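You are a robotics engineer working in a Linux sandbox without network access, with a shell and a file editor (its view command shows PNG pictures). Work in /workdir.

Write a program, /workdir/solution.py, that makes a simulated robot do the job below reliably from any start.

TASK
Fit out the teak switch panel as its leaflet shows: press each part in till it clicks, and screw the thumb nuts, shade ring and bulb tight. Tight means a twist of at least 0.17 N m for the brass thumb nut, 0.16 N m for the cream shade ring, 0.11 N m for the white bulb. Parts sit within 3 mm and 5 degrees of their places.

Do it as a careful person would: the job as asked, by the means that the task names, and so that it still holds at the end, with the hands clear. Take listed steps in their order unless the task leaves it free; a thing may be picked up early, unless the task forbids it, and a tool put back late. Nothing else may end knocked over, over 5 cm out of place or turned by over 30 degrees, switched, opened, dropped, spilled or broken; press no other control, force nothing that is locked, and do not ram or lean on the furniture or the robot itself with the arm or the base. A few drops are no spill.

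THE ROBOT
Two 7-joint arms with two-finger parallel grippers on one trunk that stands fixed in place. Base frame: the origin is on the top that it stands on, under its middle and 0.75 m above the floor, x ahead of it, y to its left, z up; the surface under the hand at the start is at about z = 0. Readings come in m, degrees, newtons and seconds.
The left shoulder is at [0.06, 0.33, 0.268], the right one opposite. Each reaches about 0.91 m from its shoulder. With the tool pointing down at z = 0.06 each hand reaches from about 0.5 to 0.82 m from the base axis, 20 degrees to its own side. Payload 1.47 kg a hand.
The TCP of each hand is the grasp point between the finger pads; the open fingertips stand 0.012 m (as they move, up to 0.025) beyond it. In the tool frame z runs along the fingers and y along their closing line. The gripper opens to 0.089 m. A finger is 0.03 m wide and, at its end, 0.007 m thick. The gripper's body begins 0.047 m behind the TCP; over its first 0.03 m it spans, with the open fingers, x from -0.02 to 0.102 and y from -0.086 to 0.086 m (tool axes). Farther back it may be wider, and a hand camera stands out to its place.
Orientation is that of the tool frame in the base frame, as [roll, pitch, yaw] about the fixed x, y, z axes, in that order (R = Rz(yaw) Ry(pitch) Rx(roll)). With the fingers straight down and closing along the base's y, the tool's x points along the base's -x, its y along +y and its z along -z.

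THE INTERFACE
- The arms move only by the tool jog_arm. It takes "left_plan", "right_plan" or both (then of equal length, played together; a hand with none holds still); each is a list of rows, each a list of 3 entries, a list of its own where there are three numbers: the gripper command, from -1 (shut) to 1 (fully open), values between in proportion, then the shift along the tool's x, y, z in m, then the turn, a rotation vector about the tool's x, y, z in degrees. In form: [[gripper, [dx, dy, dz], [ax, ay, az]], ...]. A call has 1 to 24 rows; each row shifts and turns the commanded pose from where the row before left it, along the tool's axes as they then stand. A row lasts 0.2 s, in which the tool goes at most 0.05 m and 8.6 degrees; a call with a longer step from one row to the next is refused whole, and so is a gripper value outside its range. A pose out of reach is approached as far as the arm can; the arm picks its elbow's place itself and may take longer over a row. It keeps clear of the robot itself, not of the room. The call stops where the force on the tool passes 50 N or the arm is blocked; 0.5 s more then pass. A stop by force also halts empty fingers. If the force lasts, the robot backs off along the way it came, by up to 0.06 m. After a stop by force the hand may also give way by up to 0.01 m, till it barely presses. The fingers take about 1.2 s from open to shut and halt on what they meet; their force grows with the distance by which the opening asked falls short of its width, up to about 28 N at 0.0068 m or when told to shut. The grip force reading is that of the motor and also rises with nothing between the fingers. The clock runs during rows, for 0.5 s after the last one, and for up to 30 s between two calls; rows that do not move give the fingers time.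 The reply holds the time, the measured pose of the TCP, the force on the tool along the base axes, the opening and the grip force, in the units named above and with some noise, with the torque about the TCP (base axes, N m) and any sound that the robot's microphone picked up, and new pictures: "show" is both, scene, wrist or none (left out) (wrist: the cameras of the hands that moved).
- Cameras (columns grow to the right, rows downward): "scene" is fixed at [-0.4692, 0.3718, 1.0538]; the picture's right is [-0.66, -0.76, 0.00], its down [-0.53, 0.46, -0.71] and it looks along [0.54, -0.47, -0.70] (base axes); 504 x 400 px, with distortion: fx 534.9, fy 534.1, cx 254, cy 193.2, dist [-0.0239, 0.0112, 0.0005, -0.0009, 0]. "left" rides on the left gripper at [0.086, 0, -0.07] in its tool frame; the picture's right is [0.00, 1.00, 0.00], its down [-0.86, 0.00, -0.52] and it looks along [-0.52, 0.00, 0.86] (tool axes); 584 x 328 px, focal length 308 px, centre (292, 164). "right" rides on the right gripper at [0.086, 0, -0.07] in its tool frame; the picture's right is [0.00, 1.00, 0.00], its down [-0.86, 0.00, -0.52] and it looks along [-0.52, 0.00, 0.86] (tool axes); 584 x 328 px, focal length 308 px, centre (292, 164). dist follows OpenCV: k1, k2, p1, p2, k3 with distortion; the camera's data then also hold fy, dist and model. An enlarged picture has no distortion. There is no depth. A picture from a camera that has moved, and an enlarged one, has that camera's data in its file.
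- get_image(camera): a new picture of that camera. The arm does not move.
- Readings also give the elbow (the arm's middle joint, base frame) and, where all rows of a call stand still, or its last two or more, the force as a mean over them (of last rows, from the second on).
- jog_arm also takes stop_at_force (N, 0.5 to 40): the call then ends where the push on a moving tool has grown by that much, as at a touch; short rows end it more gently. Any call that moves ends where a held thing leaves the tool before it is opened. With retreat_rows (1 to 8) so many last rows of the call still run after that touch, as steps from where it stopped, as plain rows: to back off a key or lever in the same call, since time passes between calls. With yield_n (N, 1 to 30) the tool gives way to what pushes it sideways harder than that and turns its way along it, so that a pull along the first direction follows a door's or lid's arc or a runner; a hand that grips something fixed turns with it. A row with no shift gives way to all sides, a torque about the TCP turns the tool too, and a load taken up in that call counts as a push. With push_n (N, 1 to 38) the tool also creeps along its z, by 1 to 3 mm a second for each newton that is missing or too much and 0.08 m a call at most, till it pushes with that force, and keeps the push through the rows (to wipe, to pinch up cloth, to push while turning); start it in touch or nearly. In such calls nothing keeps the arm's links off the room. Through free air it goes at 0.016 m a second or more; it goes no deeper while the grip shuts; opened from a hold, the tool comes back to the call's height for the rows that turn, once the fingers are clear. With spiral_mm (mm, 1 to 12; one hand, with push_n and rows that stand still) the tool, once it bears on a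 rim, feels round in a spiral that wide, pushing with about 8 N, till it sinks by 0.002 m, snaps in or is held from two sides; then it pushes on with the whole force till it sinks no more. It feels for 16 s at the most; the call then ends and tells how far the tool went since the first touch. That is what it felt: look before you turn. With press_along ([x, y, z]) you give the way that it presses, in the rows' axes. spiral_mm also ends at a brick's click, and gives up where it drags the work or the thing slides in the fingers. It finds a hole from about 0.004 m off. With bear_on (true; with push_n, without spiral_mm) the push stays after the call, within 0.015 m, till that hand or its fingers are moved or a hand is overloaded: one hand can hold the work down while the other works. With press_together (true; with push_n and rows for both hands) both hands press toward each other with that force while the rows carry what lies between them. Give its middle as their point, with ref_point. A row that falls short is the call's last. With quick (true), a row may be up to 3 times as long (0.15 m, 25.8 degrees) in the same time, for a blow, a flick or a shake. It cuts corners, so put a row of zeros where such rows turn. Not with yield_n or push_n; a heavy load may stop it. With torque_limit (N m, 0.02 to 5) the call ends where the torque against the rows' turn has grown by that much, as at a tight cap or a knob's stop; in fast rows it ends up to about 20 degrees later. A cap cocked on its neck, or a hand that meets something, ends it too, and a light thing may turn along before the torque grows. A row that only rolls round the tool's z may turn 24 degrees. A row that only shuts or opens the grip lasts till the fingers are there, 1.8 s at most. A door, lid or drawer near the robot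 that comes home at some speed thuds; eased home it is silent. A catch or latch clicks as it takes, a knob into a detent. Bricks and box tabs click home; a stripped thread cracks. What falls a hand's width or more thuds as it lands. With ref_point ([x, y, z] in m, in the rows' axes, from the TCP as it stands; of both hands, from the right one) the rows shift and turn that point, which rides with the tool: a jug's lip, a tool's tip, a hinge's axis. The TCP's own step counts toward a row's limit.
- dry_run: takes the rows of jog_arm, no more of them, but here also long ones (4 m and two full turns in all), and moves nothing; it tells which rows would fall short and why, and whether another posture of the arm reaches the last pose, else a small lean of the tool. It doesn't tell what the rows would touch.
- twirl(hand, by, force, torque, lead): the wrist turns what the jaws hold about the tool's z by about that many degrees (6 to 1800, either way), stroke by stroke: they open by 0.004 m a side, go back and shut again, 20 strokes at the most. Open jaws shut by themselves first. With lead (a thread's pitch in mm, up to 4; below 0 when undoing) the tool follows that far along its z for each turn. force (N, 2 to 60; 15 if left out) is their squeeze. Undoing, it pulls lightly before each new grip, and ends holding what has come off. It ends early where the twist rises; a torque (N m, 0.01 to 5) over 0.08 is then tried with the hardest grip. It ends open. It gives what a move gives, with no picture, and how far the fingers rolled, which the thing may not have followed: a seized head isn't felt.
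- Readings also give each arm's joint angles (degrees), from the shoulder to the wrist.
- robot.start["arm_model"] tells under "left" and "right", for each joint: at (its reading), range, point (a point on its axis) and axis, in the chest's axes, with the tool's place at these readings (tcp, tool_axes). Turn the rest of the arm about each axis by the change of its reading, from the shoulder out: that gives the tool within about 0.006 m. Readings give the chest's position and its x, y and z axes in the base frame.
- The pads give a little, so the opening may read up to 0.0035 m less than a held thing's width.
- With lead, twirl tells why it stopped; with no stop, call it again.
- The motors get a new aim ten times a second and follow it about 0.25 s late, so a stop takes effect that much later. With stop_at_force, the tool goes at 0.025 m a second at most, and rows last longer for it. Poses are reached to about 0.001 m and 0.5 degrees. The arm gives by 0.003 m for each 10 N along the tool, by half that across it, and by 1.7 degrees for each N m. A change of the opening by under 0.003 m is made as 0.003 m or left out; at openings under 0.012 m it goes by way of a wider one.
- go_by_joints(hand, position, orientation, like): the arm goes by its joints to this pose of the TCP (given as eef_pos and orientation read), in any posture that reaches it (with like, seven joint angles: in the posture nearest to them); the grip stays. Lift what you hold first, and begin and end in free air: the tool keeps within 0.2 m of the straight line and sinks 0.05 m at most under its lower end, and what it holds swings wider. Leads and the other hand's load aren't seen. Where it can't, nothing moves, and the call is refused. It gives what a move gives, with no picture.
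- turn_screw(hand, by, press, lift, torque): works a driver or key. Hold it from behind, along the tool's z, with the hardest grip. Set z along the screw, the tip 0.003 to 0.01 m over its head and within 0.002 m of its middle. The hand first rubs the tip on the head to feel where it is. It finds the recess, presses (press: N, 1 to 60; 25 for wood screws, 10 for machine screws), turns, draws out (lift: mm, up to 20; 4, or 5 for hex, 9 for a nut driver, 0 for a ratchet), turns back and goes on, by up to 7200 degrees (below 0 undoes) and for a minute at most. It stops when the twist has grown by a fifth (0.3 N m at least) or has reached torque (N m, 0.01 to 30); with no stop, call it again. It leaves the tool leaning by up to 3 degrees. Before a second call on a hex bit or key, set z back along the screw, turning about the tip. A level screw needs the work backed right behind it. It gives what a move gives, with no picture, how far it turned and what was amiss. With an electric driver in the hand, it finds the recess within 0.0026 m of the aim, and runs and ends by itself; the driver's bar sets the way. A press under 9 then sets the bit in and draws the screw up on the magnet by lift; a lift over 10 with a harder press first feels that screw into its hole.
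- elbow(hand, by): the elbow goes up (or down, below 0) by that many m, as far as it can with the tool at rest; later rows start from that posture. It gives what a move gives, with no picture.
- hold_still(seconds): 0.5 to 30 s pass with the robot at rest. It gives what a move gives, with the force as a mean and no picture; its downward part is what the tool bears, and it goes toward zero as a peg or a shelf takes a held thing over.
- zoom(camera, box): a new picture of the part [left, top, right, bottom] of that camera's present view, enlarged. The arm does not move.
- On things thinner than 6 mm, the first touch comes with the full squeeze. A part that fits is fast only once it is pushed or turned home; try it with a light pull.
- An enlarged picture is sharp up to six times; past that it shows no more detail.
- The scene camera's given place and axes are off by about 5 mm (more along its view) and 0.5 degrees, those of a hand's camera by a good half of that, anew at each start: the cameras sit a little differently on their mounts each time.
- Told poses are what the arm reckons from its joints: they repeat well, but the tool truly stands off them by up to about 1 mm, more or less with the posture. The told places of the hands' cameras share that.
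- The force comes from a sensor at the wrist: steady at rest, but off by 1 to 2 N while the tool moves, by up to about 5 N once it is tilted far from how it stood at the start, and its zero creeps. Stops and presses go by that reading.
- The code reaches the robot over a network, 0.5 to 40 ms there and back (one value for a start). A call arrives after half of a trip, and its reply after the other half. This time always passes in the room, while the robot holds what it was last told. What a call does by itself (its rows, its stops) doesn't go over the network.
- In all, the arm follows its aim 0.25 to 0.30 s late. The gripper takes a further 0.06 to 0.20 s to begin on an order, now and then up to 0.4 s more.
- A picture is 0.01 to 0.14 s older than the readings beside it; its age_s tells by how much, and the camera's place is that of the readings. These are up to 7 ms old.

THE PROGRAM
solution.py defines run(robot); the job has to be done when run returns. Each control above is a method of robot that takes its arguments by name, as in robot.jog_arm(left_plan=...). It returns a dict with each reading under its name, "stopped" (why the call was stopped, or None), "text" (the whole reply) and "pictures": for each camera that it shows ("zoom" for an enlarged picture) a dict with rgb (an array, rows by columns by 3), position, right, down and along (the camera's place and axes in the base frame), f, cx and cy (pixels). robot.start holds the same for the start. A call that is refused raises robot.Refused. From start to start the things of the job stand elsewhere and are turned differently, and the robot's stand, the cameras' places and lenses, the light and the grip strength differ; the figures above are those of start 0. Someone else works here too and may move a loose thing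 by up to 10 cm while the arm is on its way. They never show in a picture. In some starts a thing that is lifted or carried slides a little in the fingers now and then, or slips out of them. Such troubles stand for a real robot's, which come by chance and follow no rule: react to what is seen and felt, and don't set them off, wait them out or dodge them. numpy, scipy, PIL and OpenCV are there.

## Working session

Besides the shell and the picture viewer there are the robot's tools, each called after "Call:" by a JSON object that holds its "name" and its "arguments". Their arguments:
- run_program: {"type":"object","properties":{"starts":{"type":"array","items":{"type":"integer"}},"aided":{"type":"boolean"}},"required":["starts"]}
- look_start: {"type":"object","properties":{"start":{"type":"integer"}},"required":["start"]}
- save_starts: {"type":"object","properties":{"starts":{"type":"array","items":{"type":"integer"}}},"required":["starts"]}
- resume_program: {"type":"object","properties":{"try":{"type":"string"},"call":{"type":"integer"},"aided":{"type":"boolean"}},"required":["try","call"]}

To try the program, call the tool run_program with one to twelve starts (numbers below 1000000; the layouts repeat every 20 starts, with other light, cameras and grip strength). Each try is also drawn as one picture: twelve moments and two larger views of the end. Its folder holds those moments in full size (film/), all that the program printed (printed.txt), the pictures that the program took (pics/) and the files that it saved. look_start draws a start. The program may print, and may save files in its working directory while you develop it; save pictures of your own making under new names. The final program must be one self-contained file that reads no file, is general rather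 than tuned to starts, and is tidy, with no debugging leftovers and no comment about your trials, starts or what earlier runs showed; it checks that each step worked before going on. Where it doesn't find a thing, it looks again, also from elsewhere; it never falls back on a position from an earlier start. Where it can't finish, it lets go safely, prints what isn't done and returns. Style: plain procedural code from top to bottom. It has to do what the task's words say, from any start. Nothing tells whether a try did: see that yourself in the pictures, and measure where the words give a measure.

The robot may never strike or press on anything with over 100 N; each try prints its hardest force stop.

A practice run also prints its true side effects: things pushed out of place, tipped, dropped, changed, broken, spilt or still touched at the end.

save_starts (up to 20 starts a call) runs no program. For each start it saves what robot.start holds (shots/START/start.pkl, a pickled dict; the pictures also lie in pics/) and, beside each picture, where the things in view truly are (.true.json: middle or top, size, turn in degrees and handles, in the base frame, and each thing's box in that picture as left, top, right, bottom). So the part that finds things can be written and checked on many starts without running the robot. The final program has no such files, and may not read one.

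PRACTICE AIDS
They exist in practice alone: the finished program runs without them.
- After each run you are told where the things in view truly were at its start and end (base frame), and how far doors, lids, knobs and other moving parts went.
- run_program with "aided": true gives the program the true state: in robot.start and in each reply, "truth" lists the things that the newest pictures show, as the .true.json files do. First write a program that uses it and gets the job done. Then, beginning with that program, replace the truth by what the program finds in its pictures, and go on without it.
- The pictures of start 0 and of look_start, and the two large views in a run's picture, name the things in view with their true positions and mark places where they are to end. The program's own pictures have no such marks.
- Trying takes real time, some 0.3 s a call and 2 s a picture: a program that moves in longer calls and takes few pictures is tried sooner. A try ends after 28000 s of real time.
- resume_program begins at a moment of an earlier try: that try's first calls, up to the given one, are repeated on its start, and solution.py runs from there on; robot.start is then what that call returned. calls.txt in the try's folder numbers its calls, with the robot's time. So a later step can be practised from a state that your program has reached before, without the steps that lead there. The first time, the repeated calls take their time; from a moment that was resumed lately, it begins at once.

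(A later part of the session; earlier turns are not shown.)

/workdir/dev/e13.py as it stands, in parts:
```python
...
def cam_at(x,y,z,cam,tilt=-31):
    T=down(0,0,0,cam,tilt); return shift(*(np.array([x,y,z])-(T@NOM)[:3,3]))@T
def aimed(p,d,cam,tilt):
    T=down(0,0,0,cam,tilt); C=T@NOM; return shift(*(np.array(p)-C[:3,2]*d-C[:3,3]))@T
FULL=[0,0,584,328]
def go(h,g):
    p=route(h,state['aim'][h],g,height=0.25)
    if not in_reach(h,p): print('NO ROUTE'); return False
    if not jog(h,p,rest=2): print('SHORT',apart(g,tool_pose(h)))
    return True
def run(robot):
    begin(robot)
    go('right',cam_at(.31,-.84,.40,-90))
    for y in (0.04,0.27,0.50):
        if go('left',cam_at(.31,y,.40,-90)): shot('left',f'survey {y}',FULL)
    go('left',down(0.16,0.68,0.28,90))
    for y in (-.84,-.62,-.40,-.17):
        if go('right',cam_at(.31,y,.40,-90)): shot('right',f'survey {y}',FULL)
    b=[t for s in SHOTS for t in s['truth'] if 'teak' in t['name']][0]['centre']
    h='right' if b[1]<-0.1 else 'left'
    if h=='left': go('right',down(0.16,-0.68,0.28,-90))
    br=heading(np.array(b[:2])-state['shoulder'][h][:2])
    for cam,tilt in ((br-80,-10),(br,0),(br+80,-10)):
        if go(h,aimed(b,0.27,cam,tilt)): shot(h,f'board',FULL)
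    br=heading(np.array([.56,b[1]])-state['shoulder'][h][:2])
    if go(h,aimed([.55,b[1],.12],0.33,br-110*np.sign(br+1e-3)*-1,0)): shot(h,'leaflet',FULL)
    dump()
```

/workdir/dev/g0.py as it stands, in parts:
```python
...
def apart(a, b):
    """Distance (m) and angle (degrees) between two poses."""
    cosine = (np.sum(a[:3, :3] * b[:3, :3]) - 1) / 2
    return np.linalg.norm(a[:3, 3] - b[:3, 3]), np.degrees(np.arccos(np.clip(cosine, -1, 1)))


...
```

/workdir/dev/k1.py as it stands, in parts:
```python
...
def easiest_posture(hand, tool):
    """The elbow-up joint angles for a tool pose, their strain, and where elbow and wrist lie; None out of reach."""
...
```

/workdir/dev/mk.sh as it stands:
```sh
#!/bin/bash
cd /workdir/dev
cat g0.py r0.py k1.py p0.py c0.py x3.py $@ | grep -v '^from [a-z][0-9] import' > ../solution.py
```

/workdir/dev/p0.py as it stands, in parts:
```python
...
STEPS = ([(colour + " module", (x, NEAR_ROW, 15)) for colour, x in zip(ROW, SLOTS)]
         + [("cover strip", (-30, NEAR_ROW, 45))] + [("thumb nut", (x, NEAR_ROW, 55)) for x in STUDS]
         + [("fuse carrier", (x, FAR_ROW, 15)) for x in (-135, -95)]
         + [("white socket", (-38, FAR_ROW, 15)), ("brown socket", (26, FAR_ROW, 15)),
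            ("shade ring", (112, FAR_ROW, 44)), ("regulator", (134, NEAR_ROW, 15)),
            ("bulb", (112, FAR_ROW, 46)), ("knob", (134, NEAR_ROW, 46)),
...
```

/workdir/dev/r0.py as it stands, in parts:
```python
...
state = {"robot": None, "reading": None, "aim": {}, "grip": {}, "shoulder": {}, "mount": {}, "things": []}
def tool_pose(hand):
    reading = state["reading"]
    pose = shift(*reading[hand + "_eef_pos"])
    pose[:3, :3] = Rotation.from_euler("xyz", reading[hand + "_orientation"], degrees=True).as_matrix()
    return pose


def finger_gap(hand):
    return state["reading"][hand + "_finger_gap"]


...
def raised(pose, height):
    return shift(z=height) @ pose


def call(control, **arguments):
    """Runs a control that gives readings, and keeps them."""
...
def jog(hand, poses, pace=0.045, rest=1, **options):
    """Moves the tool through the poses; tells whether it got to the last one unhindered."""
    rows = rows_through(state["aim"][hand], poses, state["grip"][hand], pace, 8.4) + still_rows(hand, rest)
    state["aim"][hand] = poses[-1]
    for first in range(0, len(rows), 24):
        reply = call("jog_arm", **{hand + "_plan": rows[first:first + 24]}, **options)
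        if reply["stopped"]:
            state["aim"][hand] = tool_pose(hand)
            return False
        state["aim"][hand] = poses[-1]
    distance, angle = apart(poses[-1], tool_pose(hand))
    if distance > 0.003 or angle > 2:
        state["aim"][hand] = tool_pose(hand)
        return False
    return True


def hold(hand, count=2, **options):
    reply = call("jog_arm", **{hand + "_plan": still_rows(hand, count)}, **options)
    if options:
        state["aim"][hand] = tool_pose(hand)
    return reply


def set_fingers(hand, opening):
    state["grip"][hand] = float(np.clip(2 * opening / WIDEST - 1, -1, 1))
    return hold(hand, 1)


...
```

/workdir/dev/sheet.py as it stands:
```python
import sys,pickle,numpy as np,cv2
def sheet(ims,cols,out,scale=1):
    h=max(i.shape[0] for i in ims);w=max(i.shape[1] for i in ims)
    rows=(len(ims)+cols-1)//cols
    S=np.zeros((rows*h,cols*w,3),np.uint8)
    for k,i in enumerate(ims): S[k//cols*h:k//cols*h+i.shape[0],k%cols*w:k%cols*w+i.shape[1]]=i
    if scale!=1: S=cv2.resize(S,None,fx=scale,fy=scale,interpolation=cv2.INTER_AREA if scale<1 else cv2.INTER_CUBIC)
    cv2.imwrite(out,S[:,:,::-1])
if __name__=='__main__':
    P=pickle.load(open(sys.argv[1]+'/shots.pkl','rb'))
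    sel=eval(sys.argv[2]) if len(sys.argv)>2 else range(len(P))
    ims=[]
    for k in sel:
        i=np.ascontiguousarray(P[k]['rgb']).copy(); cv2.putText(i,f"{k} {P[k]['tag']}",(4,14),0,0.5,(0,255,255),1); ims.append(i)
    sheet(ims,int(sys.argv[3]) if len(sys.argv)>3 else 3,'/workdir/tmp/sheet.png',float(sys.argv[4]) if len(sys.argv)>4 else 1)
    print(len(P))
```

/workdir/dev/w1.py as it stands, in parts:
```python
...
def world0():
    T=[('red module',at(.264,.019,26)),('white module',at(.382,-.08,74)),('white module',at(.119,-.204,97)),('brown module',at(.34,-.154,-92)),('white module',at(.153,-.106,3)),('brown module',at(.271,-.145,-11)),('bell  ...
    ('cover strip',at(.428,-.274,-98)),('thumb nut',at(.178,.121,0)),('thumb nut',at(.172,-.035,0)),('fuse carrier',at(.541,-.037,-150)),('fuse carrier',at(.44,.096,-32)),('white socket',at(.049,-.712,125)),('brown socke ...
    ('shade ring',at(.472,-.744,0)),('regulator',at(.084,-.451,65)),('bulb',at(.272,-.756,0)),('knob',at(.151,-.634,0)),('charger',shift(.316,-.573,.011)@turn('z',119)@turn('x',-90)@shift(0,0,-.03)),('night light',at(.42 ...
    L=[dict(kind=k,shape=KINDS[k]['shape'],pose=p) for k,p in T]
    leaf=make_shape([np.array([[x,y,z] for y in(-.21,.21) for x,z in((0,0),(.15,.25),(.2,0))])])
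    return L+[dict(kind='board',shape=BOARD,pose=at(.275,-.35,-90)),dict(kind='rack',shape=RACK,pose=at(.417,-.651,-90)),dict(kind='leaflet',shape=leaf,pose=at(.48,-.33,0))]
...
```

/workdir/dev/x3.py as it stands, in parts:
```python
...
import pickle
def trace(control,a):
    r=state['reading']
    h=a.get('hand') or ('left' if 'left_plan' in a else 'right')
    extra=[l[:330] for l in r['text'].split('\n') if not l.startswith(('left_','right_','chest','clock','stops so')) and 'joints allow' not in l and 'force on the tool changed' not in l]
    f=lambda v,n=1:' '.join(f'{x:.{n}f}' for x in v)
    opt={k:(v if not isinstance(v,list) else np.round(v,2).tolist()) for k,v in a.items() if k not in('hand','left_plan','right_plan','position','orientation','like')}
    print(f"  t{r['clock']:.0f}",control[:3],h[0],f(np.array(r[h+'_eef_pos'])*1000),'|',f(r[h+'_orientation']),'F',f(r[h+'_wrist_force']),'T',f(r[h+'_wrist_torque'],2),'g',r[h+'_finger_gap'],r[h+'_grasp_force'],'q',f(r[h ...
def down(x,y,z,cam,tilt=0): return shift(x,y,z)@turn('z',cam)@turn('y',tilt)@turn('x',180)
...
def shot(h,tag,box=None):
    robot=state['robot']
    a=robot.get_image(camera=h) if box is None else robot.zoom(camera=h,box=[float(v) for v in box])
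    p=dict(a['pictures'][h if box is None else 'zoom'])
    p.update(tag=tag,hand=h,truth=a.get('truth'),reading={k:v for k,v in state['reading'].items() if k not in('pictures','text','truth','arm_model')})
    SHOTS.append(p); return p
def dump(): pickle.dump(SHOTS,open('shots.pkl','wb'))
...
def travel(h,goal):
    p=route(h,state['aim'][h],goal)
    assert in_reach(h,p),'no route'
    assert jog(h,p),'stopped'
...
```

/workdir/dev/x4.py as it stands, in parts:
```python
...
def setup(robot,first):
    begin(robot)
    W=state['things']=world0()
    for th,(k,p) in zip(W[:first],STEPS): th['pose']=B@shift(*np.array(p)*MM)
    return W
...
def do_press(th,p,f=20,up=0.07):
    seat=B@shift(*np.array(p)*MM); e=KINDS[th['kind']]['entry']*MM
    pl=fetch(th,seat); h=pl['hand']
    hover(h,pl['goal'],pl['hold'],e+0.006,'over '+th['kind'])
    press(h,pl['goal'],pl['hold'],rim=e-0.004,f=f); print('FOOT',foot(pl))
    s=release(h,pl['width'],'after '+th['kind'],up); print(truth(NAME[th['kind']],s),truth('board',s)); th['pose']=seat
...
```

```bash
cd /workdir; python3 dev/sheet.py runs/018_start8 '[3,4,5,6,0,1,2,8,10]' 3 0.7; python3 - <<'E'
import pickle,numpy as np
for s in range(20):
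    S=pickle.load(open(f'/workdir/shots/{s}/start.pkl','rb'))
    print(s,np.round(S['left_joint angles']),np.round(S['right_joint angles']))
E
```

```text
11
0 [  45.    4.    5.   96.   -0.   79. -131.] [-70. -15.  -2. 111.  -0.  83. 109.]
1 [  52.  -36.  -18.  128.  -11.   88. -143.] [  34.   -6.   -5.  118.   -1.   68. -151.]
2 [  44.    4.    5.  100.   -0.   76. -131.] [-60. -32.  28. 127.  14.  82. 142.]
3 [  28.   10.   14.  100.   -3.   70. -138.] [-87. -15.  -2. 111.  -0.  84.  92.]
4 [  44.  -30.  -12.  126.   -6.   84. -146.] [ -74.   48.   96.  110.  -49.   81. -145.]
5 [  38.   16.    7.   97.   -2.   67. -135.] [-54. -32.  16. 136.   9.  75. 138.]
6 [  42.    5.    8.   98.   -1.   77. -130.] [ 106.  -41.  -80.   99.  -40.   90. -150.]
7 [  48.    8.    3.   89.   -0.   83. -128.] [-58. -23.  18. 118.   7.  85. 138.]
8 [  80.  -45.  -49.  132.  -32.   82. -134.] [   6.   12.   27.   84.   -6.   85. -148.]
9 [  41.   18.    5.   94.   -2.   68. -134.] [ 106.  -47.  -84.  109.  -47.   81. -146.]
10 [  39.   14.    4.   95.   -1.   71. -136.] [-62. -28.  27. 119.  12.  86. 141.]
11 [  38.    2.   10.  100.   -0.   78. -132.] [ 104.  -32.  -84.   98.  -32.   86. -156.]
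12 [  40.   -9.    0.  116.    0.   73. -140.] [-58. -32.  41. 124.  21.  82. 156.]
13 [  35.   14.    8.  100.   -2.   66. -136.] [-65. -24.  35. 122.  14.  78. 144.]
14 [  32.   -8.    8.  115.    1.   73. -140.] [-94. -18.  28. 122.   9.  74. 110.]
15 [  41.   18.    6.   88.   -2.   74. -133.] [-62. -23.  24. 116.   9.  85. 140.]
16 [  42.    5.    8.  100.   -1.   76. -130.] [  63.  -35.  -49.  124.  -26.   82. -156.]
17 [  30.   11.   12.   95.   -2.   74. -137.] [-87. -14.  -2. 128.  -0.  66.  92.]
18 [  44.    4.    5.  100.   -0.   76. -131.] [-69. -15.  -0. 122.  -0.  73. 110.]
19 [  43.    3.    5.  106.   -0.   71. -132.] [-54. -24.  17. 121.   7.  82. 140.]
```

View /workdir/tmp/sheet.png

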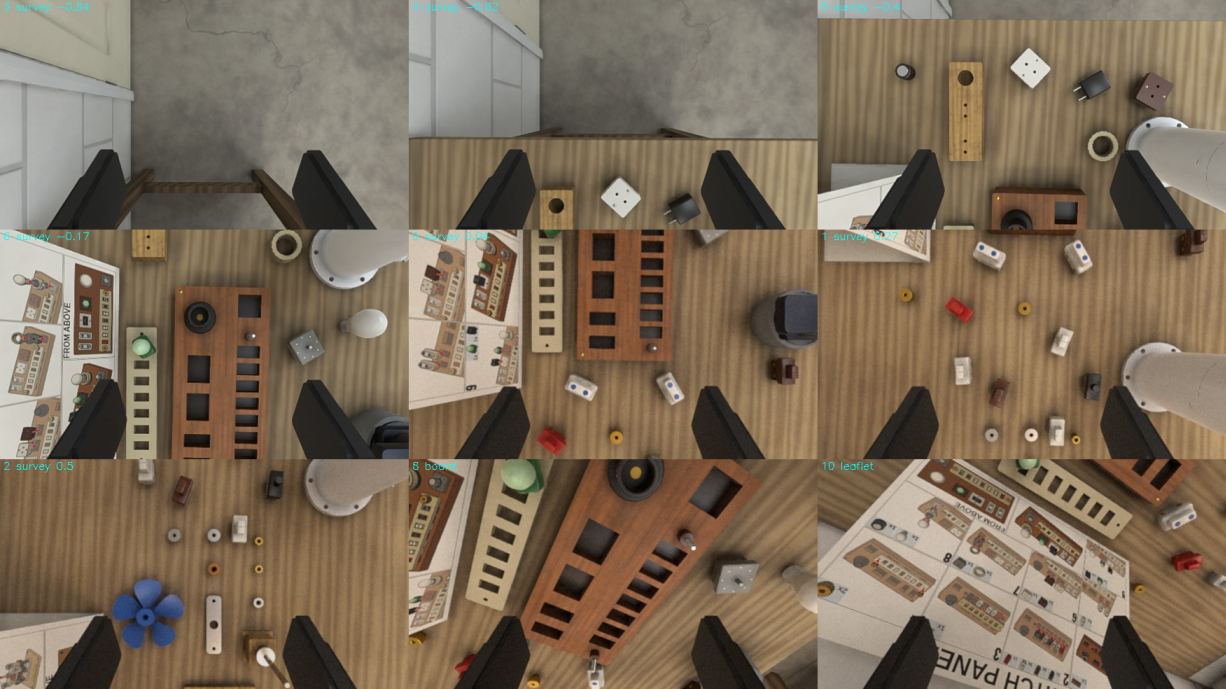

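```bash
cd /workdir/dev; python3 - <<'E'
s=open('x3.py').read()
s=s.replace('''    print(f"  t{r['clock']:.0f}"''','''    log(f"  t{r['clock']:.0f}"''').replace("def trace(control,a):","LOG=open('log.txt','w')\ndef log(*a): print(*a,file=LOG,flush=True)\ndef trace(control,a):")
open('x3.py','w').write(s)
s=open('e13.py').read()
s=s.replace("""    return True
""","""    ease(h)
    return True
def by_joints(h,g):
    p=easiest_posture(h,g)
    if p is None: return False
    q0=np.array(state['reading'][h+'_joint angles']); t=state['reading']['clock']
    try: call('go_by_joints',hand=h,position=g[:3,3].tolist(),orientation=Rotation.from_matrix(g[:3,:3]).as_euler('xyz',degrees=True).tolist(),like=p['joints'].tolist())
    except state['robot'].Refused as e:
        print('REF',h[0],q0.round(),p['joints'].round(),str(e)[:100]); return False
    log('BYJ',h[0],q0.round(),p['joints'].round(),np.round(state['reading'][h+'_joint angles']),round(state['reading']['clock']-t,1),apart(g,tool_pose(h)))
    return True
def ease(h):
    p=easiest_posture(h,tool_pose(h))
    if p is not None and abs(p['joints'][2]-state['reading'][h+'_joint angles'][2])>25: by_joints(h,state['aim'][h])
""")
s=s.replace("""    go('right',cam_at(.31,-.84,.40,-90))
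""","""    if abs(state['reading']['right_joint angles'][2])>45: by_joints('right',down(.42,-.45,.33,-40))
    go('right',cam_at(.31,-.84,.40,-90))
""")
s=s.replace("""    if go(h,aimed([.55,b[1],.12],0.33,br-110*np.sign(br+1e-3)*-1,0)): shot(h,'leaflet',FULL)""","""    if go(h,aimed([.53,b[1],.08],0.33,br-110*np.sign(br+1e-3)*-1,0)): shot(h,'leaflet',[100,0,484,216])""")
open('e13.py','w').write(s)
E
./mk.sh e13.py
```

```text
(no output)
```

Call:
{"name": "run_program", "arguments": {"starts": [24,6,9,11,16,0,2,3], "aided": true}}

```text
start 24: the program ran to its end; ended at 65 s after 47 calls; force stops 0; side effects: none; picture: runs/019_start24/film.png
truly, at the start (base frame, m): teak board middle [0.269, -0.022, 0.034], turned -92.0 degrees; cream cover strip middle [0.44, -0.02, 0.005], turned -92.0 degrees; red indicator module middle [0.082, 0.245, 0.022], turned 32.0 degrees; white switch module middle [0.09, 0.051, 0.022], turned 47.0 degrees; white switch module middle [0.534, 0.204, 0.022], turned 76.0 degrees; brown switch module middle [0.262, 0.212, 0.022], turned 105.0 degrees; white switch module middle [0.188, 0.185, 0.022], turned -67.0 degrees; brown switch module middle [0.176, 0.33, 0.022], turned 171.0 degrees; black bell push module middle [0.338, 0.303, 0.022], turned -75.0 degrees; brass thumb nut middle [0.395, 0.16, 0.009], turned -43.0 degrees; brass thumb nut middle [0.418, 0.235, 0.009], turned -38.0 degrees; porcelain fuse carrier middle [0.167, 0.413, 0.022], turned -121.0 degrees; porcelain fuse carrier middle [0.244, 0.281, 0.022], turned 30.0 degrees; white socket module middle [0.29, -0.451, 0.015], turned -140.0 degrees; brown socket module middle [0.23, -0.307, 0.015], turned -38.0 degrees; black charger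 middle [0.071, -0.223, 0.011], turned -156.0 degrees
truly, at the end (base frame, m): teak board middle [0.269, -0.022, 0.034], turned -92.0 degrees; cream cover strip middle [0.44, -0.02, 0.005], turned -92.0 degrees; red indicator module middle [0.082, 0.245, 0.022], turned 32.0 degrees; white switch module middle [0.09, 0.051, 0.022], turned 47.0 degrees; white switch module middle [0.534, 0.204, 0.022], turned 76.0 degrees; brown switch module middle [0.262, 0.212, 0.022], turned 105.0 degrees; white switch module middle [0.188, 0.185, 0.022], turned -67.0 degrees; brown switch module middle [0.176, 0.33, 0.022], turned 171.0 degrees; black bell push module middle [0.338, 0.303, 0.022], turned -75.0 degrees; brass thumb nut middle [0.395, 0.16, 0.009], turned -43.0 degrees; brass thumb nut middle [0.418, 0.235, 0.009], turned -38.0 degrees; porcelain fuse carrier middle [0.167, 0.413, 0.022], turned -121.0 degrees; porcelain fuse carrier middle [0.244, 0.281, 0.022], turned 30.0 degrees; white socket module middle [0.29, -0.451, 0.015], turned -140.0 degrees; brown socket module middle [0.23, -0.307, 0.015], turned -38.0 degrees; black charger middle [0.071, -0.223, 0.011], turned -156.0 degrees

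start 6: the program ran to its end; ended at 48 s after 43 calls; force stops 0; side effects: none; picture: runs/019_start6/film.png
truly, at the start (base frame, m): teak board middle [0.257, -0.239, 0.034], turned -87.0 degrees; cream cover strip middle [0.397, -0.239, 0.005], turned -94.0 degrees; red indicator module middle [0.256, 0.079, 0.022], turned 20.0 degrees; white switch module middle [0.314, 0.053, 0.022], turned 16.0 degrees; white switch module middle [0.417, 0.11, 0.022], turned -164.0 degrees; brown switch module middle [0.073, -0.111, 0.022], turned -17.0 degrees; white switch module middle [0.342, 0.128, 0.022], turned 101.0 degrees; brown switch module middle [0.102, 0.207, 0.022], turned 37.0 degrees; brass thumb nut middle [0.406, 0.047, 0.009], turned 21.0 degrees; brass thumb nut middle [0.307, -0.033, 0.009], turned -107.0 degrees; porcelain fuse carrier middle [0.042, 0.097, 0.022], turned -99.0 degrees; porcelain fuse carrier middle [0.18, 0.012, 0.022], turned -114.0 degrees; white socket module middle [0.502, -0.631, 0.015], turned -157.0 degrees; brown socket module middle [0.082, -0.231, 0.015], turned -123.0 degrees; black charger middle [0.312, -0.53, 0.011], turned 157.0 degrees; green night light middle [0.395, -0.411, 0.031], turned 158.0 degrees
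truly, at the end (base frame, m): teak board middle [0.257, -0.239, 0.034], turned -87.0 degrees; cream cover strip middle [0.397, -0.239, 0.005], turned -94.0 degrees; red indicator module middle [0.256, 0.079, 0.022], turned 20.0 degrees; white switch module middle [0.314, 0.053, 0.022], turned 16.0 degrees; white switch module middle [0.417, 0.11, 0.022], turned -164.0 degrees; brown switch module middle [0.073, -0.111, 0.022], turned -17.0 degrees; white switch module middle [0.342, 0.128, 0.022], turned 101.0 degrees; brown switch module middle [0.102, 0.207, 0.022], turned 37.0 degrees; brass thumb nut middle [0.406, 0.047, 0.009], turned 21.0 degrees; brass thumb nut middle [0.307, -0.033, 0.009], turned -107.0 degrees; porcelain fuse carrier middle [0.042, 0.097, 0.022], turned -99.0 degrees; porcelain fuse carrier middle [0.18, 0.012, 0.022], turned -114.0 degrees; white socket module middle [0.502, -0.631, 0.015], turned -157.0 degrees; brown socket module middle [0.082, -0.231, 0.015], turned -123.0 degrees; black charger middle [0.312, -0.53, 0.011], turned 157.0 degrees; green night light middle [0.395, -0.411, 0.031], turned 158.0 degrees

start 9: the program ran to its end; ended at 55 s after 45 calls; force stops 0; side effects: none; picture: runs/019_start9/film.png
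truly, at the start (base frame, m): teak board middle [0.291, -0.545, 0.034], turned -87.0 degrees; cream cover strip middle [0.432, -0.483, 0.005], turned -89.0 degrees; red indicator module middle [0.012, -0.249, 0.022], turned 170.0 degrees; white switch module middle [0.089, -0.107, 0.022], turned 17.0 degrees; white switch module middle [0.515, -0.242, 0.022], turned -3.0 degrees; brown switch module middle [0.17, -0.366, 0.022], turned -180.0 degrees; white switch module middle [0.451, -0.18, 0.022], turned 158.0 degrees; brown switch module middle [0.249, -0.3, 0.022], turned 18.0 degrees; black bell push module middle [0.362, -0.154, 0.022], turned 10.0 degrees; brass thumb nut middle [0.343, -0.24, 0.009], turned 8.0 degrees; brass thumb nut middle [0.227, -0.21, 0.009], turned -179.0 degrees; porcelain fuse carrier middle [0.025, -0.143, 0.022], turned -88.0 degrees; porcelain fuse carrier middle [0.317, -0.31, 0.022], turned -139.0 degrees; white socket module middle [0.115, -0.566, 0.015], turned 99.0 degrees; brown socket module middle [0.101, -0.807, 0.015], turned -89.0 degrees; black charger middle [0.323, -0.788, 0.011], turned -13.0 degrees
truly, at the end (base frame, m): teak board middle [0.291, -0.545, 0.034], turned -87.0 degrees; cream cover strip middle [0.432, -0.483, 0.005], turned -89.0 degrees; red indicator module middle [0.012, -0.249, 0.022], turned 170.0 degrees; white switch module middle [0.089, -0.107, 0.022], turned 17.0 degrees; white switch module middle [0.515, -0.242, 0.022], turned -3.0 degrees; brown switch module middle [0.17, -0.366, 0.022], turned -180.0 degrees; white switch module middle [0.451, -0.18, 0.022], turned 158.0 degrees; brown switch module middle [0.249, -0.3, 0.022], turned 18.0 degrees; black bell push module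 middle [0.362, -0.154, 0.022], turned 10.0 degrees; brass thumb nut middle [0.343, -0.24, 0.009], turned 8.0 degrees; brass thumb nut middle [0.227, -0.21, 0.009], turned -179.0 degrees; porcelain fuse carrier middle [0.025, -0.143, 0.022], turned -88.0 degrees; porcelain fuse carrier middle [0.317, -0.31, 0.022], turned -139.0 degrees; white socket module middle [0.115, -0.566, 0.015], turned 99.0 degrees; brown socket module middle [0.101, -0.807, 0.015], turned -89.0 degrees; black charger middle [0.323, -0.788, 0.011], turned -13.0 degrees

start 11: the program ran to its end; ended at 55 s after 45 calls; force stops 0; side effects: none; picture: runs/019_start11/film.png
truly, at the start (base frame, m): teak board middle [0.257, -0.354, 0.034], turned -88.0 degrees; cream cover strip middle [0.393, -0.325, 0.005], turned 89.0 degrees; red indicator module middle [0.386, 0.085, 0.022], turned -131.0 degrees; white switch module middle [0.201, -0.086, 0.022], turned 67.0 degrees; brown switch module middle [0.526, 0.054, 0.022], turned 144.0 degrees; white switch module middle [0.347, -0.119, 0.022], turned 39.0 degrees; brown switch module middle [0.262, -0.023, 0.022], turned -103.0 degrees; black bell push module middle [0.177, 0.046, 0.022], turned -56.0 degrees; brass thumb nut middle [0.457, -0.106, 0.009], turned -12.0 degrees; brass thumb nut middle [0.514, -0.034, 0.009], turned 77.0 degrees; porcelain fuse carrier middle [0.366, -0.033, 0.022], turned 133.0 degrees; white socket module middle [0.123, -0.648, 0.015], turned 160.0 degrees; brown socket module middle [0.022, -0.677, 0.015], turned 29.0 degrees; black charger middle [0.516, -0.655, 0.011], turned -136.0 degrees; green night light middle [0.363, -0.613, 0.031], turned 110.0 degrees; grey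 regulator module middle [0.079, -0.472, 0.021], turned 112.0 degrees
truly, at the end (base frame, m): teak board middle [0.257, -0.354, 0.034], turned -88.0 degrees; cream cover strip middle [0.393, -0.325, 0.005], turned 89.0 degrees; red indicator module middle [0.386, 0.085, 0.022], turned -131.0 degrees; white switch module middle [0.201, -0.086, 0.022], turned 67.0 degrees; brown switch module middle [0.526, 0.054, 0.022], turned 144.0 degrees; white switch module middle [0.347, -0.119, 0.022], turned 39.0 degrees; brown switch module middle [0.262, -0.023, 0.022], turned -103.0 degrees; black bell push module middle [0.177, 0.046, 0.022], turned -56.0 degrees; brass thumb nut middle [0.457, -0.106, 0.009], turned -12.0 degrees; brass thumb nut middle [0.514, -0.034, 0.009], turned 77.0 degrees; porcelain fuse carrier middle [0.366, -0.033, 0.022], turned 133.0 degrees; white socket module middle [0.123, -0.648, 0.015], turned 160.0 degrees; brown socket module middle [0.022, -0.677, 0.015], turned 29.0 degrees; black charger middle [0.516, -0.655, 0.011], turned -136.0 degrees; green night light middle [0.363, -0.613, 0.031], turned 110.0 degrees; grey regulator module middle [0.079, -0.472, 0.021], turned 112.0 degrees

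start 16: the program ran to its end; ended at 48 s after 42 calls; force stops 0; side effects: none; picture: runs/019_start16/film.png
truly, at the start (base frame, m): teak board middle [0.277, -0.258, 0.034], turned -89.0 degrees; cream cover strip middle [0.425, -0.197, 0.005], turned -93.0 degrees; red indicator module middle [0.052, -0.242, 0.022], turned 46.0 degrees; white switch module middle [0.436, 0.117, 0.022], turned -77.0 degrees; white switch module middle [0.059, 0.151, 0.022], turned -39.0 degrees; brown switch module middle [0.365, 0.089, 0.022], turned 85.0 degrees; white switch module middle [0.295, -0.02, 0.022], turned -15.0 degrees; brown switch module middle [0.124, 0.225, 0.022], turned 129.0 degrees; black bell push module middle [0.423, 0.024, 0.022], turned 68.0 degrees; brass thumb nut middle [0.61, 0.018, 0.009], turned -67.0 degrees; brass thumb nut middle [0.271, 0.203, 0.009], turned -57.0 degrees; porcelain fuse carrier middle [0.16, 0.013, 0.022], turned 82.0 degrees; porcelain fuse carrier middle [0.238, 0.072, 0.022], turned -144.0 degrees; white socket module middle [0.13, -0.223, 0.015], turned -13.0 degrees; brown socket module middle [0.479, -0.517, 0.015], turned 42.0 degrees; black charger middle [0.36, -0.574, 0.011], turned -174.0 degrees
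truly, at the end (base frame, m): teak board middle [0.277, -0.258, 0.034], turned -89.0 degrees; cream cover strip middle [0.425, -0.197, 0.005], turned -93.0 degrees; red indicator module middle [0.052, -0.242, 0.022], turned 46.0 degrees; white switch module middle [0.436, 0.117, 0.022], turned -77.0 degrees; white switch module middle [0.059, 0.151, 0.022], turned -39.0 degrees; brown switch module middle [0.365, 0.089, 0.022], turned 85.0 degrees; white switch module middle [0.295, -0.02, 0.022], turned -15.0 degrees; brown switch module middle [0.124, 0.225, 0.022], turned 129.0 degrees; black bell push module middle [0.423, 0.024, 0.022], turned 68.0 degrees; brass thumb nut middle [0.61, 0.018, 0.009], turned -67.0 degrees; brass thumb nut middle [0.271, 0.203, 0.009], turned -57.0 degrees; porcelain fuse carrier middle [0.16, 0.013, 0.022], turned 82.0 degrees; porcelain fuse carrier middle [0.238, 0.072, 0.022], turned -144.0 degrees; white socket module middle [0.13, -0.223, 0.015], turned -13.0 degrees; brown socket module middle [0.479, -0.517, 0.015], turned 42.0 degrees; black charger middle [0.36, -0.574, 0.011], turned -174.0 degrees

start 0: the program ran to its end; ended at 50 s after 44 calls; force stops 0; side effects: none; picture: runs/019_start0/film.png
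truly, at the start (base frame, m): teak board middle [0.275, -0.35, 0.034], turned -90.0 degrees; cream cover strip middle [0.428, -0.274, 0.005], turned -98.0 degrees; red indicator module middle [0.264, 0.019, 0.022], turned 26.0 degrees; white switch module middle [0.382, -0.08, 0.022], turned 74.0 degrees; white switch module middle [0.119, -0.204, 0.022], turned 97.0 degrees; brown switch module middle [0.34, -0.154, 0.022], turned -92.0 degrees; white switch module middle [0.153, -0.106, 0.022], turned 3.0 degrees; brown switch module middle [0.271, -0.145, 0.022], turned -11.0 degrees; black bell push module middle [0.356, 0.083, 0.022], turned 132.0 degrees; brass thumb nut middle [0.178, 0.121, 0.009], turned -68.0 degrees; brass thumb nut middle [0.172, -0.035, 0.009], turned 59.0 degrees; porcelain fuse carrier middle [0.541, -0.037, 0.022], turned -150.0 degrees; porcelain fuse carrier middle [0.44, 0.096, 0.022], turned -32.0 degrees; white socket module middle [0.049, -0.712, 0.015], turned 125.0 degrees; brown socket module middle [0.227, -0.652, 0.015], turned 60.0 degrees; black charger middle [0.316, -0.573, 0.011], turned 119.0 degrees
truly, at the end (base frame, m): teak board middle [0.275, -0.35, 0.034], turned -90.0 degrees; cream cover strip middle [0.428, -0.274, 0.005], turned -98.0 degrees; red indicator module middle [0.264, 0.019, 0.022], turned 26.0 degrees; white switch module middle [0.382, -0.08, 0.022], turned 74.0 degrees; white switch module middle [0.119, -0.204, 0.022], turned 97.0 degrees; brown switch module middle [0.34, -0.154, 0.022], turned -92.0 degrees; white switch module middle [0.153, -0.106, 0.022], turned 3.0 degrees; brown switch module middle [0.271, -0.145, 0.022], turned -11.0 degrees; black bell push module middle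 [0.356, 0.083, 0.022], turned 132.0 degrees; brass thumb nut middle [0.178, 0.121, 0.009], turned -68.0 degrees; brass thumb nut middle [0.172, -0.035, 0.009], turned 59.0 degrees; porcelain fuse carrier middle [0.541, -0.037, 0.022], turned -150.0 degrees; porcelain fuse carrier middle [0.44, 0.096, 0.022], turned -32.0 degrees; white socket module middle [0.049, -0.712, 0.015], turned 125.0 degrees; brown socket module middle [0.227, -0.652, 0.015], turned 60.0 degrees; green night light middle [0.423, -0.494, 0.031], turned 33.0 degrees

start 2: the program ran to its end; ended at 44 s after 41 calls; force stops 0; side effects: none; picture: runs/019_start2/film.png
truly, at the start (base frame, m): teak board middle [0.275, -0.25, 0.034], turned -90.0 degrees; cream cover strip middle [0.415, -0.13, 0.005], turned -83.0 degrees; red indicator module middle [0.33, 0.23, 0.022], turned -88.0 degrees; white switch module middle [0.289, 0.018, 0.022], turned -6.0 degrees; white switch module middle [0.326, 0.145, 0.022], turned -46.0 degrees; brown switch module middle [0.142, 0.119, 0.022], turned 45.0 degrees; white switch module middle [0.176, 0.052, 0.022], turned 175.0 degrees; brown switch module middle [0.13, -0.202, 0.022], turned -91.0 degrees; black bell push module middle [0.031, 0.149, 0.022], turned 29.0 degrees; brass thumb nut middle [0.237, 0.056, 0.009], turned 38.0 degrees; brass thumb nut middle [0.41, 0.045, 0.009], turned 171.0 degrees; porcelain fuse carrier middle [0.5, 0.107, 0.022], turned 90.0 degrees; porcelain fuse carrier middle [0.148, -0.058, 0.022], turned -5.0 degrees; white socket module middle [0.283, -0.568, 0.015], turned -38.0 degrees; brown socket module middle [0.32, -0.657, 0.015], turned 118.0 degrees; green night light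 middle [0.416, -0.336, 0.031], turned 65.0 degrees
truly, at the end (base frame, m): teak board middle [0.275, -0.25, 0.034], turned -90.0 degrees; cream cover strip middle [0.415, -0.13, 0.005], turned -83.0 degrees; red indicator module middle [0.33, 0.23, 0.022], turned -88.0 degrees; white switch module middle [0.289, 0.018, 0.022], turned -6.0 degrees; white switch module middle [0.326, 0.145, 0.022], turned -46.0 degrees; brown switch module middle [0.142, 0.119, 0.022], turned 45.0 degrees; white switch module middle [0.176, 0.052, 0.022], turned 175.0 degrees; brown switch module middle [0.13, -0.202, 0.022], turned -91.0 degrees; black bell push module middle [0.031, 0.149, 0.022], turned 29.0 degrees; brass thumb nut middle [0.237, 0.056, 0.009], turned 38.0 degrees; brass thumb nut middle [0.41, 0.045, 0.009], turned 171.0 degrees; porcelain fuse carrier middle [0.5, 0.107, 0.022], turned 90.0 degrees; porcelain fuse carrier middle [0.148, -0.058, 0.022], turned -5.0 degrees; white socket module middle [0.283, -0.568, 0.015], turned -38.0 degrees; brown socket module middle [0.32, -0.657, 0.015], turned 118.0 degrees; black charger middle [0.191, -0.584, 0.011], turned 87.0 degrees

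start 3: the program ran to its end; ended at 50 s after 43 calls; force stops 0; side effects: none; picture: runs/019_start3/film.png
truly, at the start (base frame, m): teak board middle [0.277, -0.449, 0.034], turned -92.0 degrees; cream cover strip middle [0.42, -0.401, 0.005], turned -92.0 degrees; red indicator module middle [0.167, -0.163, 0.022], turned 153.0 degrees; white switch module middle [0.439, -0.057, 0.022], turned 154.0 degrees; brown switch module middle [0.201, -0.01, 0.022], turned 88.0 degrees; brown switch module middle [0.543, -0.199, 0.022], turned -14.0 degrees; black bell push module middle [0.176, -0.088, 0.022], turned -54.0 degrees; brass thumb nut middle [0.112, -0.476, 0.009], turned 154.0 degrees; porcelain fuse carrier middle [0.363, -0.226, 0.022], turned -39.0 degrees; white socket module middle [0.27, -0.698, 0.015], turned 80.0 degrees; brown socket module middle [0.351, -0.767, 0.015], turned -173.0 degrees; black charger middle [0.412, -0.566, 0.011], turned 79.0 degrees; green night light middle [0.146, -0.562, 0.031], turned 23.0 degrees; grey regulator module middle [0.112, -0.817, 0.021], turned -124.0 degrees; black regulator knob middle [0.101, -0.634, 0.01], turned 111.0 degrees; cream shade ring middle [0.264, -0.84, 0.008], turned -3.0 degrees
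truly, at the end (base frame, m): teak board middle [0.277, -0.449, 0.034], turned -92.0 degrees; cream cover strip middle [0.42, -0.401, 0.005], turned -92.0 degrees; red indicator module middle [0.167, -0.163, 0.022], turned 153.0 degrees; white switch module middle [0.439, -0.057, 0.022], turned 154.0 degrees; white switch module middle [0.248, -0.127, 0.022], turned -33.0 degrees; brown switch module middle [0.201, -0.01, 0.022], turned 88.0 degrees; brown switch module middle [0.543, -0.199, 0.022], turned -14.0 degrees; black bell push module middle [0.176, -0.088, 0.022], turned -54.0 degrees; brass thumb nut middle [0.112, -0.476, 0.009], turned 154.0 degrees; brass thumb nut middle [0.272, -0.22, 0.009], turned -10.0 degrees; porcelain fuse carrier middle [0.346, -0.058, 0.022], turned -66.0 degrees; porcelain fuse carrier middle [0.363, -0.226, 0.022], turned -39.0 degrees; white socket module middle [0.27, -0.698, 0.015], turned 80.0 degrees; brown socket module middle [0.351, -0.767, 0.015], turned -173.0 degrees; black charger middle [0.412, -0.566, 0.011], turned 79.0 degrees; green night light middle [0.146, -0.562, 0.031], turned 23.0 degrees
```

```bash
cd /workdir/runs; grep -h BYJ 019_start{24,6,9,0}/log.txt | cut -c1-200
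```

```text
BYJ r [ -73.   49.  102.  101.  -47.   91. -146.] [-21. -19.   2. 120.   1.  80.  21.] [-21. -19.   2. 120.   1.  80.  21.] 4.1 (np.float64(0.00033166247903555367), np.float64(0.0))
BYJ l [ 45. -67. -44. 146. -11.  82. -70.] [ -13.  -42.   -7.  144.   24.   88. -111.] [ -10.  -42.   -9.  144.   24.   87. -110.] 1.8 (np.float64(0.00016814039586866286), np.float64(0.28284264067589)
BYJ l [ -14.  -13.  -35.  118.   13.   96. -139.] [ -45.  -10.   -8.  117.   17.   98. -144.] [ -46.  -10.   -7.  118.   17.   98. -144.] 1.4 (np.float64(0.00039357468079826536), np.float64(0.33043515
BYJ r [-22. -52.  30. 146.  -8.  80.  89.] [ 15. -42.   4. 145. -26.  88. 111.] [ 12. -43.   6. 145. -26.  87. 110.] 1.4 (np.float64(0.00032343490955161), np.float64(0.19999999999616758))
BYJ r [ 19. -14.  31. 120. -13.  96. 139.] [ 50. -12.   2. 119. -18.  98. 144.] [ 48. -12.   4. 119. -18.  98. 144.] 1.4 (np.float64(0.0004498150991798477), np.float64(0.22300033087238555))
BYJ r [  5. -52. -55. 127. -40.  89.  54.] [-77. -22.   3. 130.   1.  72.  15.] [-75. -22.   0. 130.   0.  72.  16.] 2.3 (np.float64(0.000300000000000004), np.float64(0.22360677504773452))
BYJ l [  3. -16.  51. 132.  26.  60. -99.] [ 64. -10.  -5. 133.  11.  56. -87.] [ 62. -10.  -4. 133.  11.  56. -87.] 2.0 (np.float64(0.00024902272927525244), np.float64(0.31159210652967073))
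BYJ r [ 106.  -41.  -80.   99.  -40.   90. -150.] [-21. -19.   2. 120.   1.  80.  21.] [-20. -19.   1. 120.   0.  80.  21.] 4.1 (np.float64(0.00024494897427829084), np.float64(0.14142134726121763))
BYJ l [  19.  -26.  -61.  118.    2.   94. -126.] [ -45.  -10.   -8.  117.   17.   98. -144.] [ -46.  -10.   -7.  118.   17.   98. -144.] 2.0 (np.float64(0.0007334859024288776), np.float64(0.262864411
BYJ r [-22. -51.  30. 146.  -8.  80.  90.] [ 15. -42.   4. 145. -26.  88. 111.] [ 12. -43.   6. 145. -26.  87. 110.] 1.4 (np.float64(0.0006139282718452569), np.float64(0.14040724540409016))
BYJ r [ 17. -14.  32. 120. -13.  96. 138.] [ 50. -12.   2. 119. -18.  98. 144.] [ 48. -12.   4. 119. -18.  98. 144.] 1.3 (np.float64(0.0003913264377631066), np.float64(0.19841507327981783))
BYJ r [ 76. -55. -43. 154. -35.  75.  33.] [ 25. -40.   0. 156.   0.  63.   0.] [ 24. -40.   1. 156.   0.  63.  -0.] 1.7 (np.float64(0.0007422253561067783), np.float64(0.2958737699082094))
BYJ r [ 57.  -5. -35. 111.  -3.  73. -97.] [ 27.  -4.  -6. 111.  -0.  73. -99.] [ 30.  -4.  -9. 111.  -0.  73. -99.] 1.4 (np.float64(0.0005315868936139479), np.float64(0.10110841166451374))
BYJ r [ 106.  -47.  -84.  109.  -47.   81. -146.] [-21. -19.   2. 120.   1.  80.  21.] [-20. -19.   2. 120.   0.  80.  21.] 4.0 (np.float64(0.0007141428428543152), np.float64(0.22360677504447465))
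BYJ l [  19.  -26.  -61.  118.    2.   94. -126.] [ -45.  -10.   -8.  117.   17.   98. -144.] [ -46.  -10.   -7.  117.   17.   98. -144.] 2.1 (np.float64(0.0004838370303348561), np.float64(0.099999999
BYJ r [-22. -52.  30. 147.  -8.  80.  89.] [ 15. -42.   4. 145. -26.  88. 111.] [ 12. -42.   6. 145. -25.  87. 110.] 1.4 (np.float64(0.0008478394335206483), np.float64(0.31582288651448365))
BYJ r [ 18. -14.  31. 120. -13.  96. 138.] [ 50. -12.   2. 119. -18.  98. 144.] [ 48. -12.   4. 119. -18.  98. 144.] 1.3 (np.float64(0.0004394728443173181), np.float64(0.14040724540409016))
BYJ r [ 12. -42. -45. 147. -40.  73. 113.] [-43. -29.   2. 149. -11.  59.  87.] [-43. -29.   1. 150. -11.  59.  87.] 1.8 (np.float64(0.0006008020343626571), np.float64(0.045427119082052526))
BYJ r [ -8. -36. -34. 149. -11.  59. -68.] [-43. -29.  -2. 149.  11.  59. -87.] [-44. -29.  -1. 150.  11.  59. -88.] 1.4 (np.float64(0.00014049256818613064), np.float64(0.20731183349549134))
BYJ r [-57.   4.  24. 102.  -2.  75. 101.] [-25.   3.  -9. 102.   1.  74.  99.] [-38.   4.   4. 102.  -0.  74. 100.] 1.5 (np.float64(0.0005263946840953145), np.float64(0.28464080919973284))
BYJ l [  22.  -28.  -62.  118.    1.   94. -124.] [ -45.  -10.   -8.  117.   17.   98. -144.] [ -46.  -10.   -7.  118.   17.   98. -144.] 2.0 (np.float64(0.0003861009585135553), np.float64(0.141421347
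BYJ r [-31. -56.  36. 147.  -2.  79.  82.] [ 15. -42.   4. 145. -26.  88. 111.] [ 12. -43.   6. 145. -26.  87. 110.] 1.6 (np.float64(0.0008954178416473633), np.float64(0.19856581491927966))
BYJ r [ 17. -15.  32. 120. -13.  96. 138.] [ 50. -12.   2. 119. -18.  98. 144.] [ 48. -12.   4. 119. -18.  98. 144.] 1.3 (np.float64(0.0005285497505569575), np.float64(0.10000000000019954))
BYJ r [ 31. -62. -26. 162. -33.  82. 110.] [ -6. -56.   3. 164.  -7.  71.  84.] [ -6. -56.   4. 164.  -7.  70.  84.] 1.5 (np.float64(0.0006506975730634189), np.float64(0.21069717559937234))
BYJ r [ 36. -69. -37. 162. -26.  77. -51.] [ -5. -56.  -3. 164.   7.  71. -84.] [ -5. -56.  -3. 164.   8.  71. -84.] 1.5 (np.float64(0.0002513244799546536), np.float64(0.27931389605224294))
BYJ r [-50.  -7.  36. 113.   4.  73.  96.] [-21.  -6.   8. 113.   1.  73.  99.] [-26.  -6.  13. 113.   1.  73.  98.] 1.4 (np.float64(0.0004416717498649729), np.float64(0.009389957364729178))
```

```bash
cd /workdir/dev; sed -i "s/turn('x',-90)@shift(0,0,-.03)/turn('x',90)@shift(0,0,-.03)/" w1.py; python3 - <<'E'
s=open('r0.py').read()
s=s.replace('''    distance, angle = apart(poses[-1], tool_pose(hand))
    if distance > 0.003 or angle > 2:''','''    distance, angle = apart(poses[-1], tool_pose(hand))
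    if (distance > 0.002 or angle > 1.2) and not options:
        hold(hand)
        distance, angle = apart(poses[-1], tool_pose(hand))
        log("SETTLE", distance, angle)  # DEV
    if distance > 0.003 or angle > 2:''')
open('r0.py','w').write(s)
s=open('e13.py').read()
s=s.replace("def run(robot):\n","""def mech(robot):
    W=setup(robot,0); h='right'
    for n in (12,15,17,18):
        print('=====',n,STEPS[n])
        try: do_press(W[n],STEPS[n][1])
        except AssertionError:
            traceback.print_exc(limit=-1); set_fingers(h,finger_gap(h)+0.01); jog(h,[raised(tool_pose(h),0.1)])
    travel(h,down(0.33,-0.35,0.25,0)); shot(h,'end'); dump()
def run(robot):
    if abs(robot.start['right_eef_pos'][0]-0.187)<0.002: return mech(robot)
""")
open('e14.py','w').write(s)
E
./mk.sh w1.py x4.py e14.py
```

```text
(no output)
```

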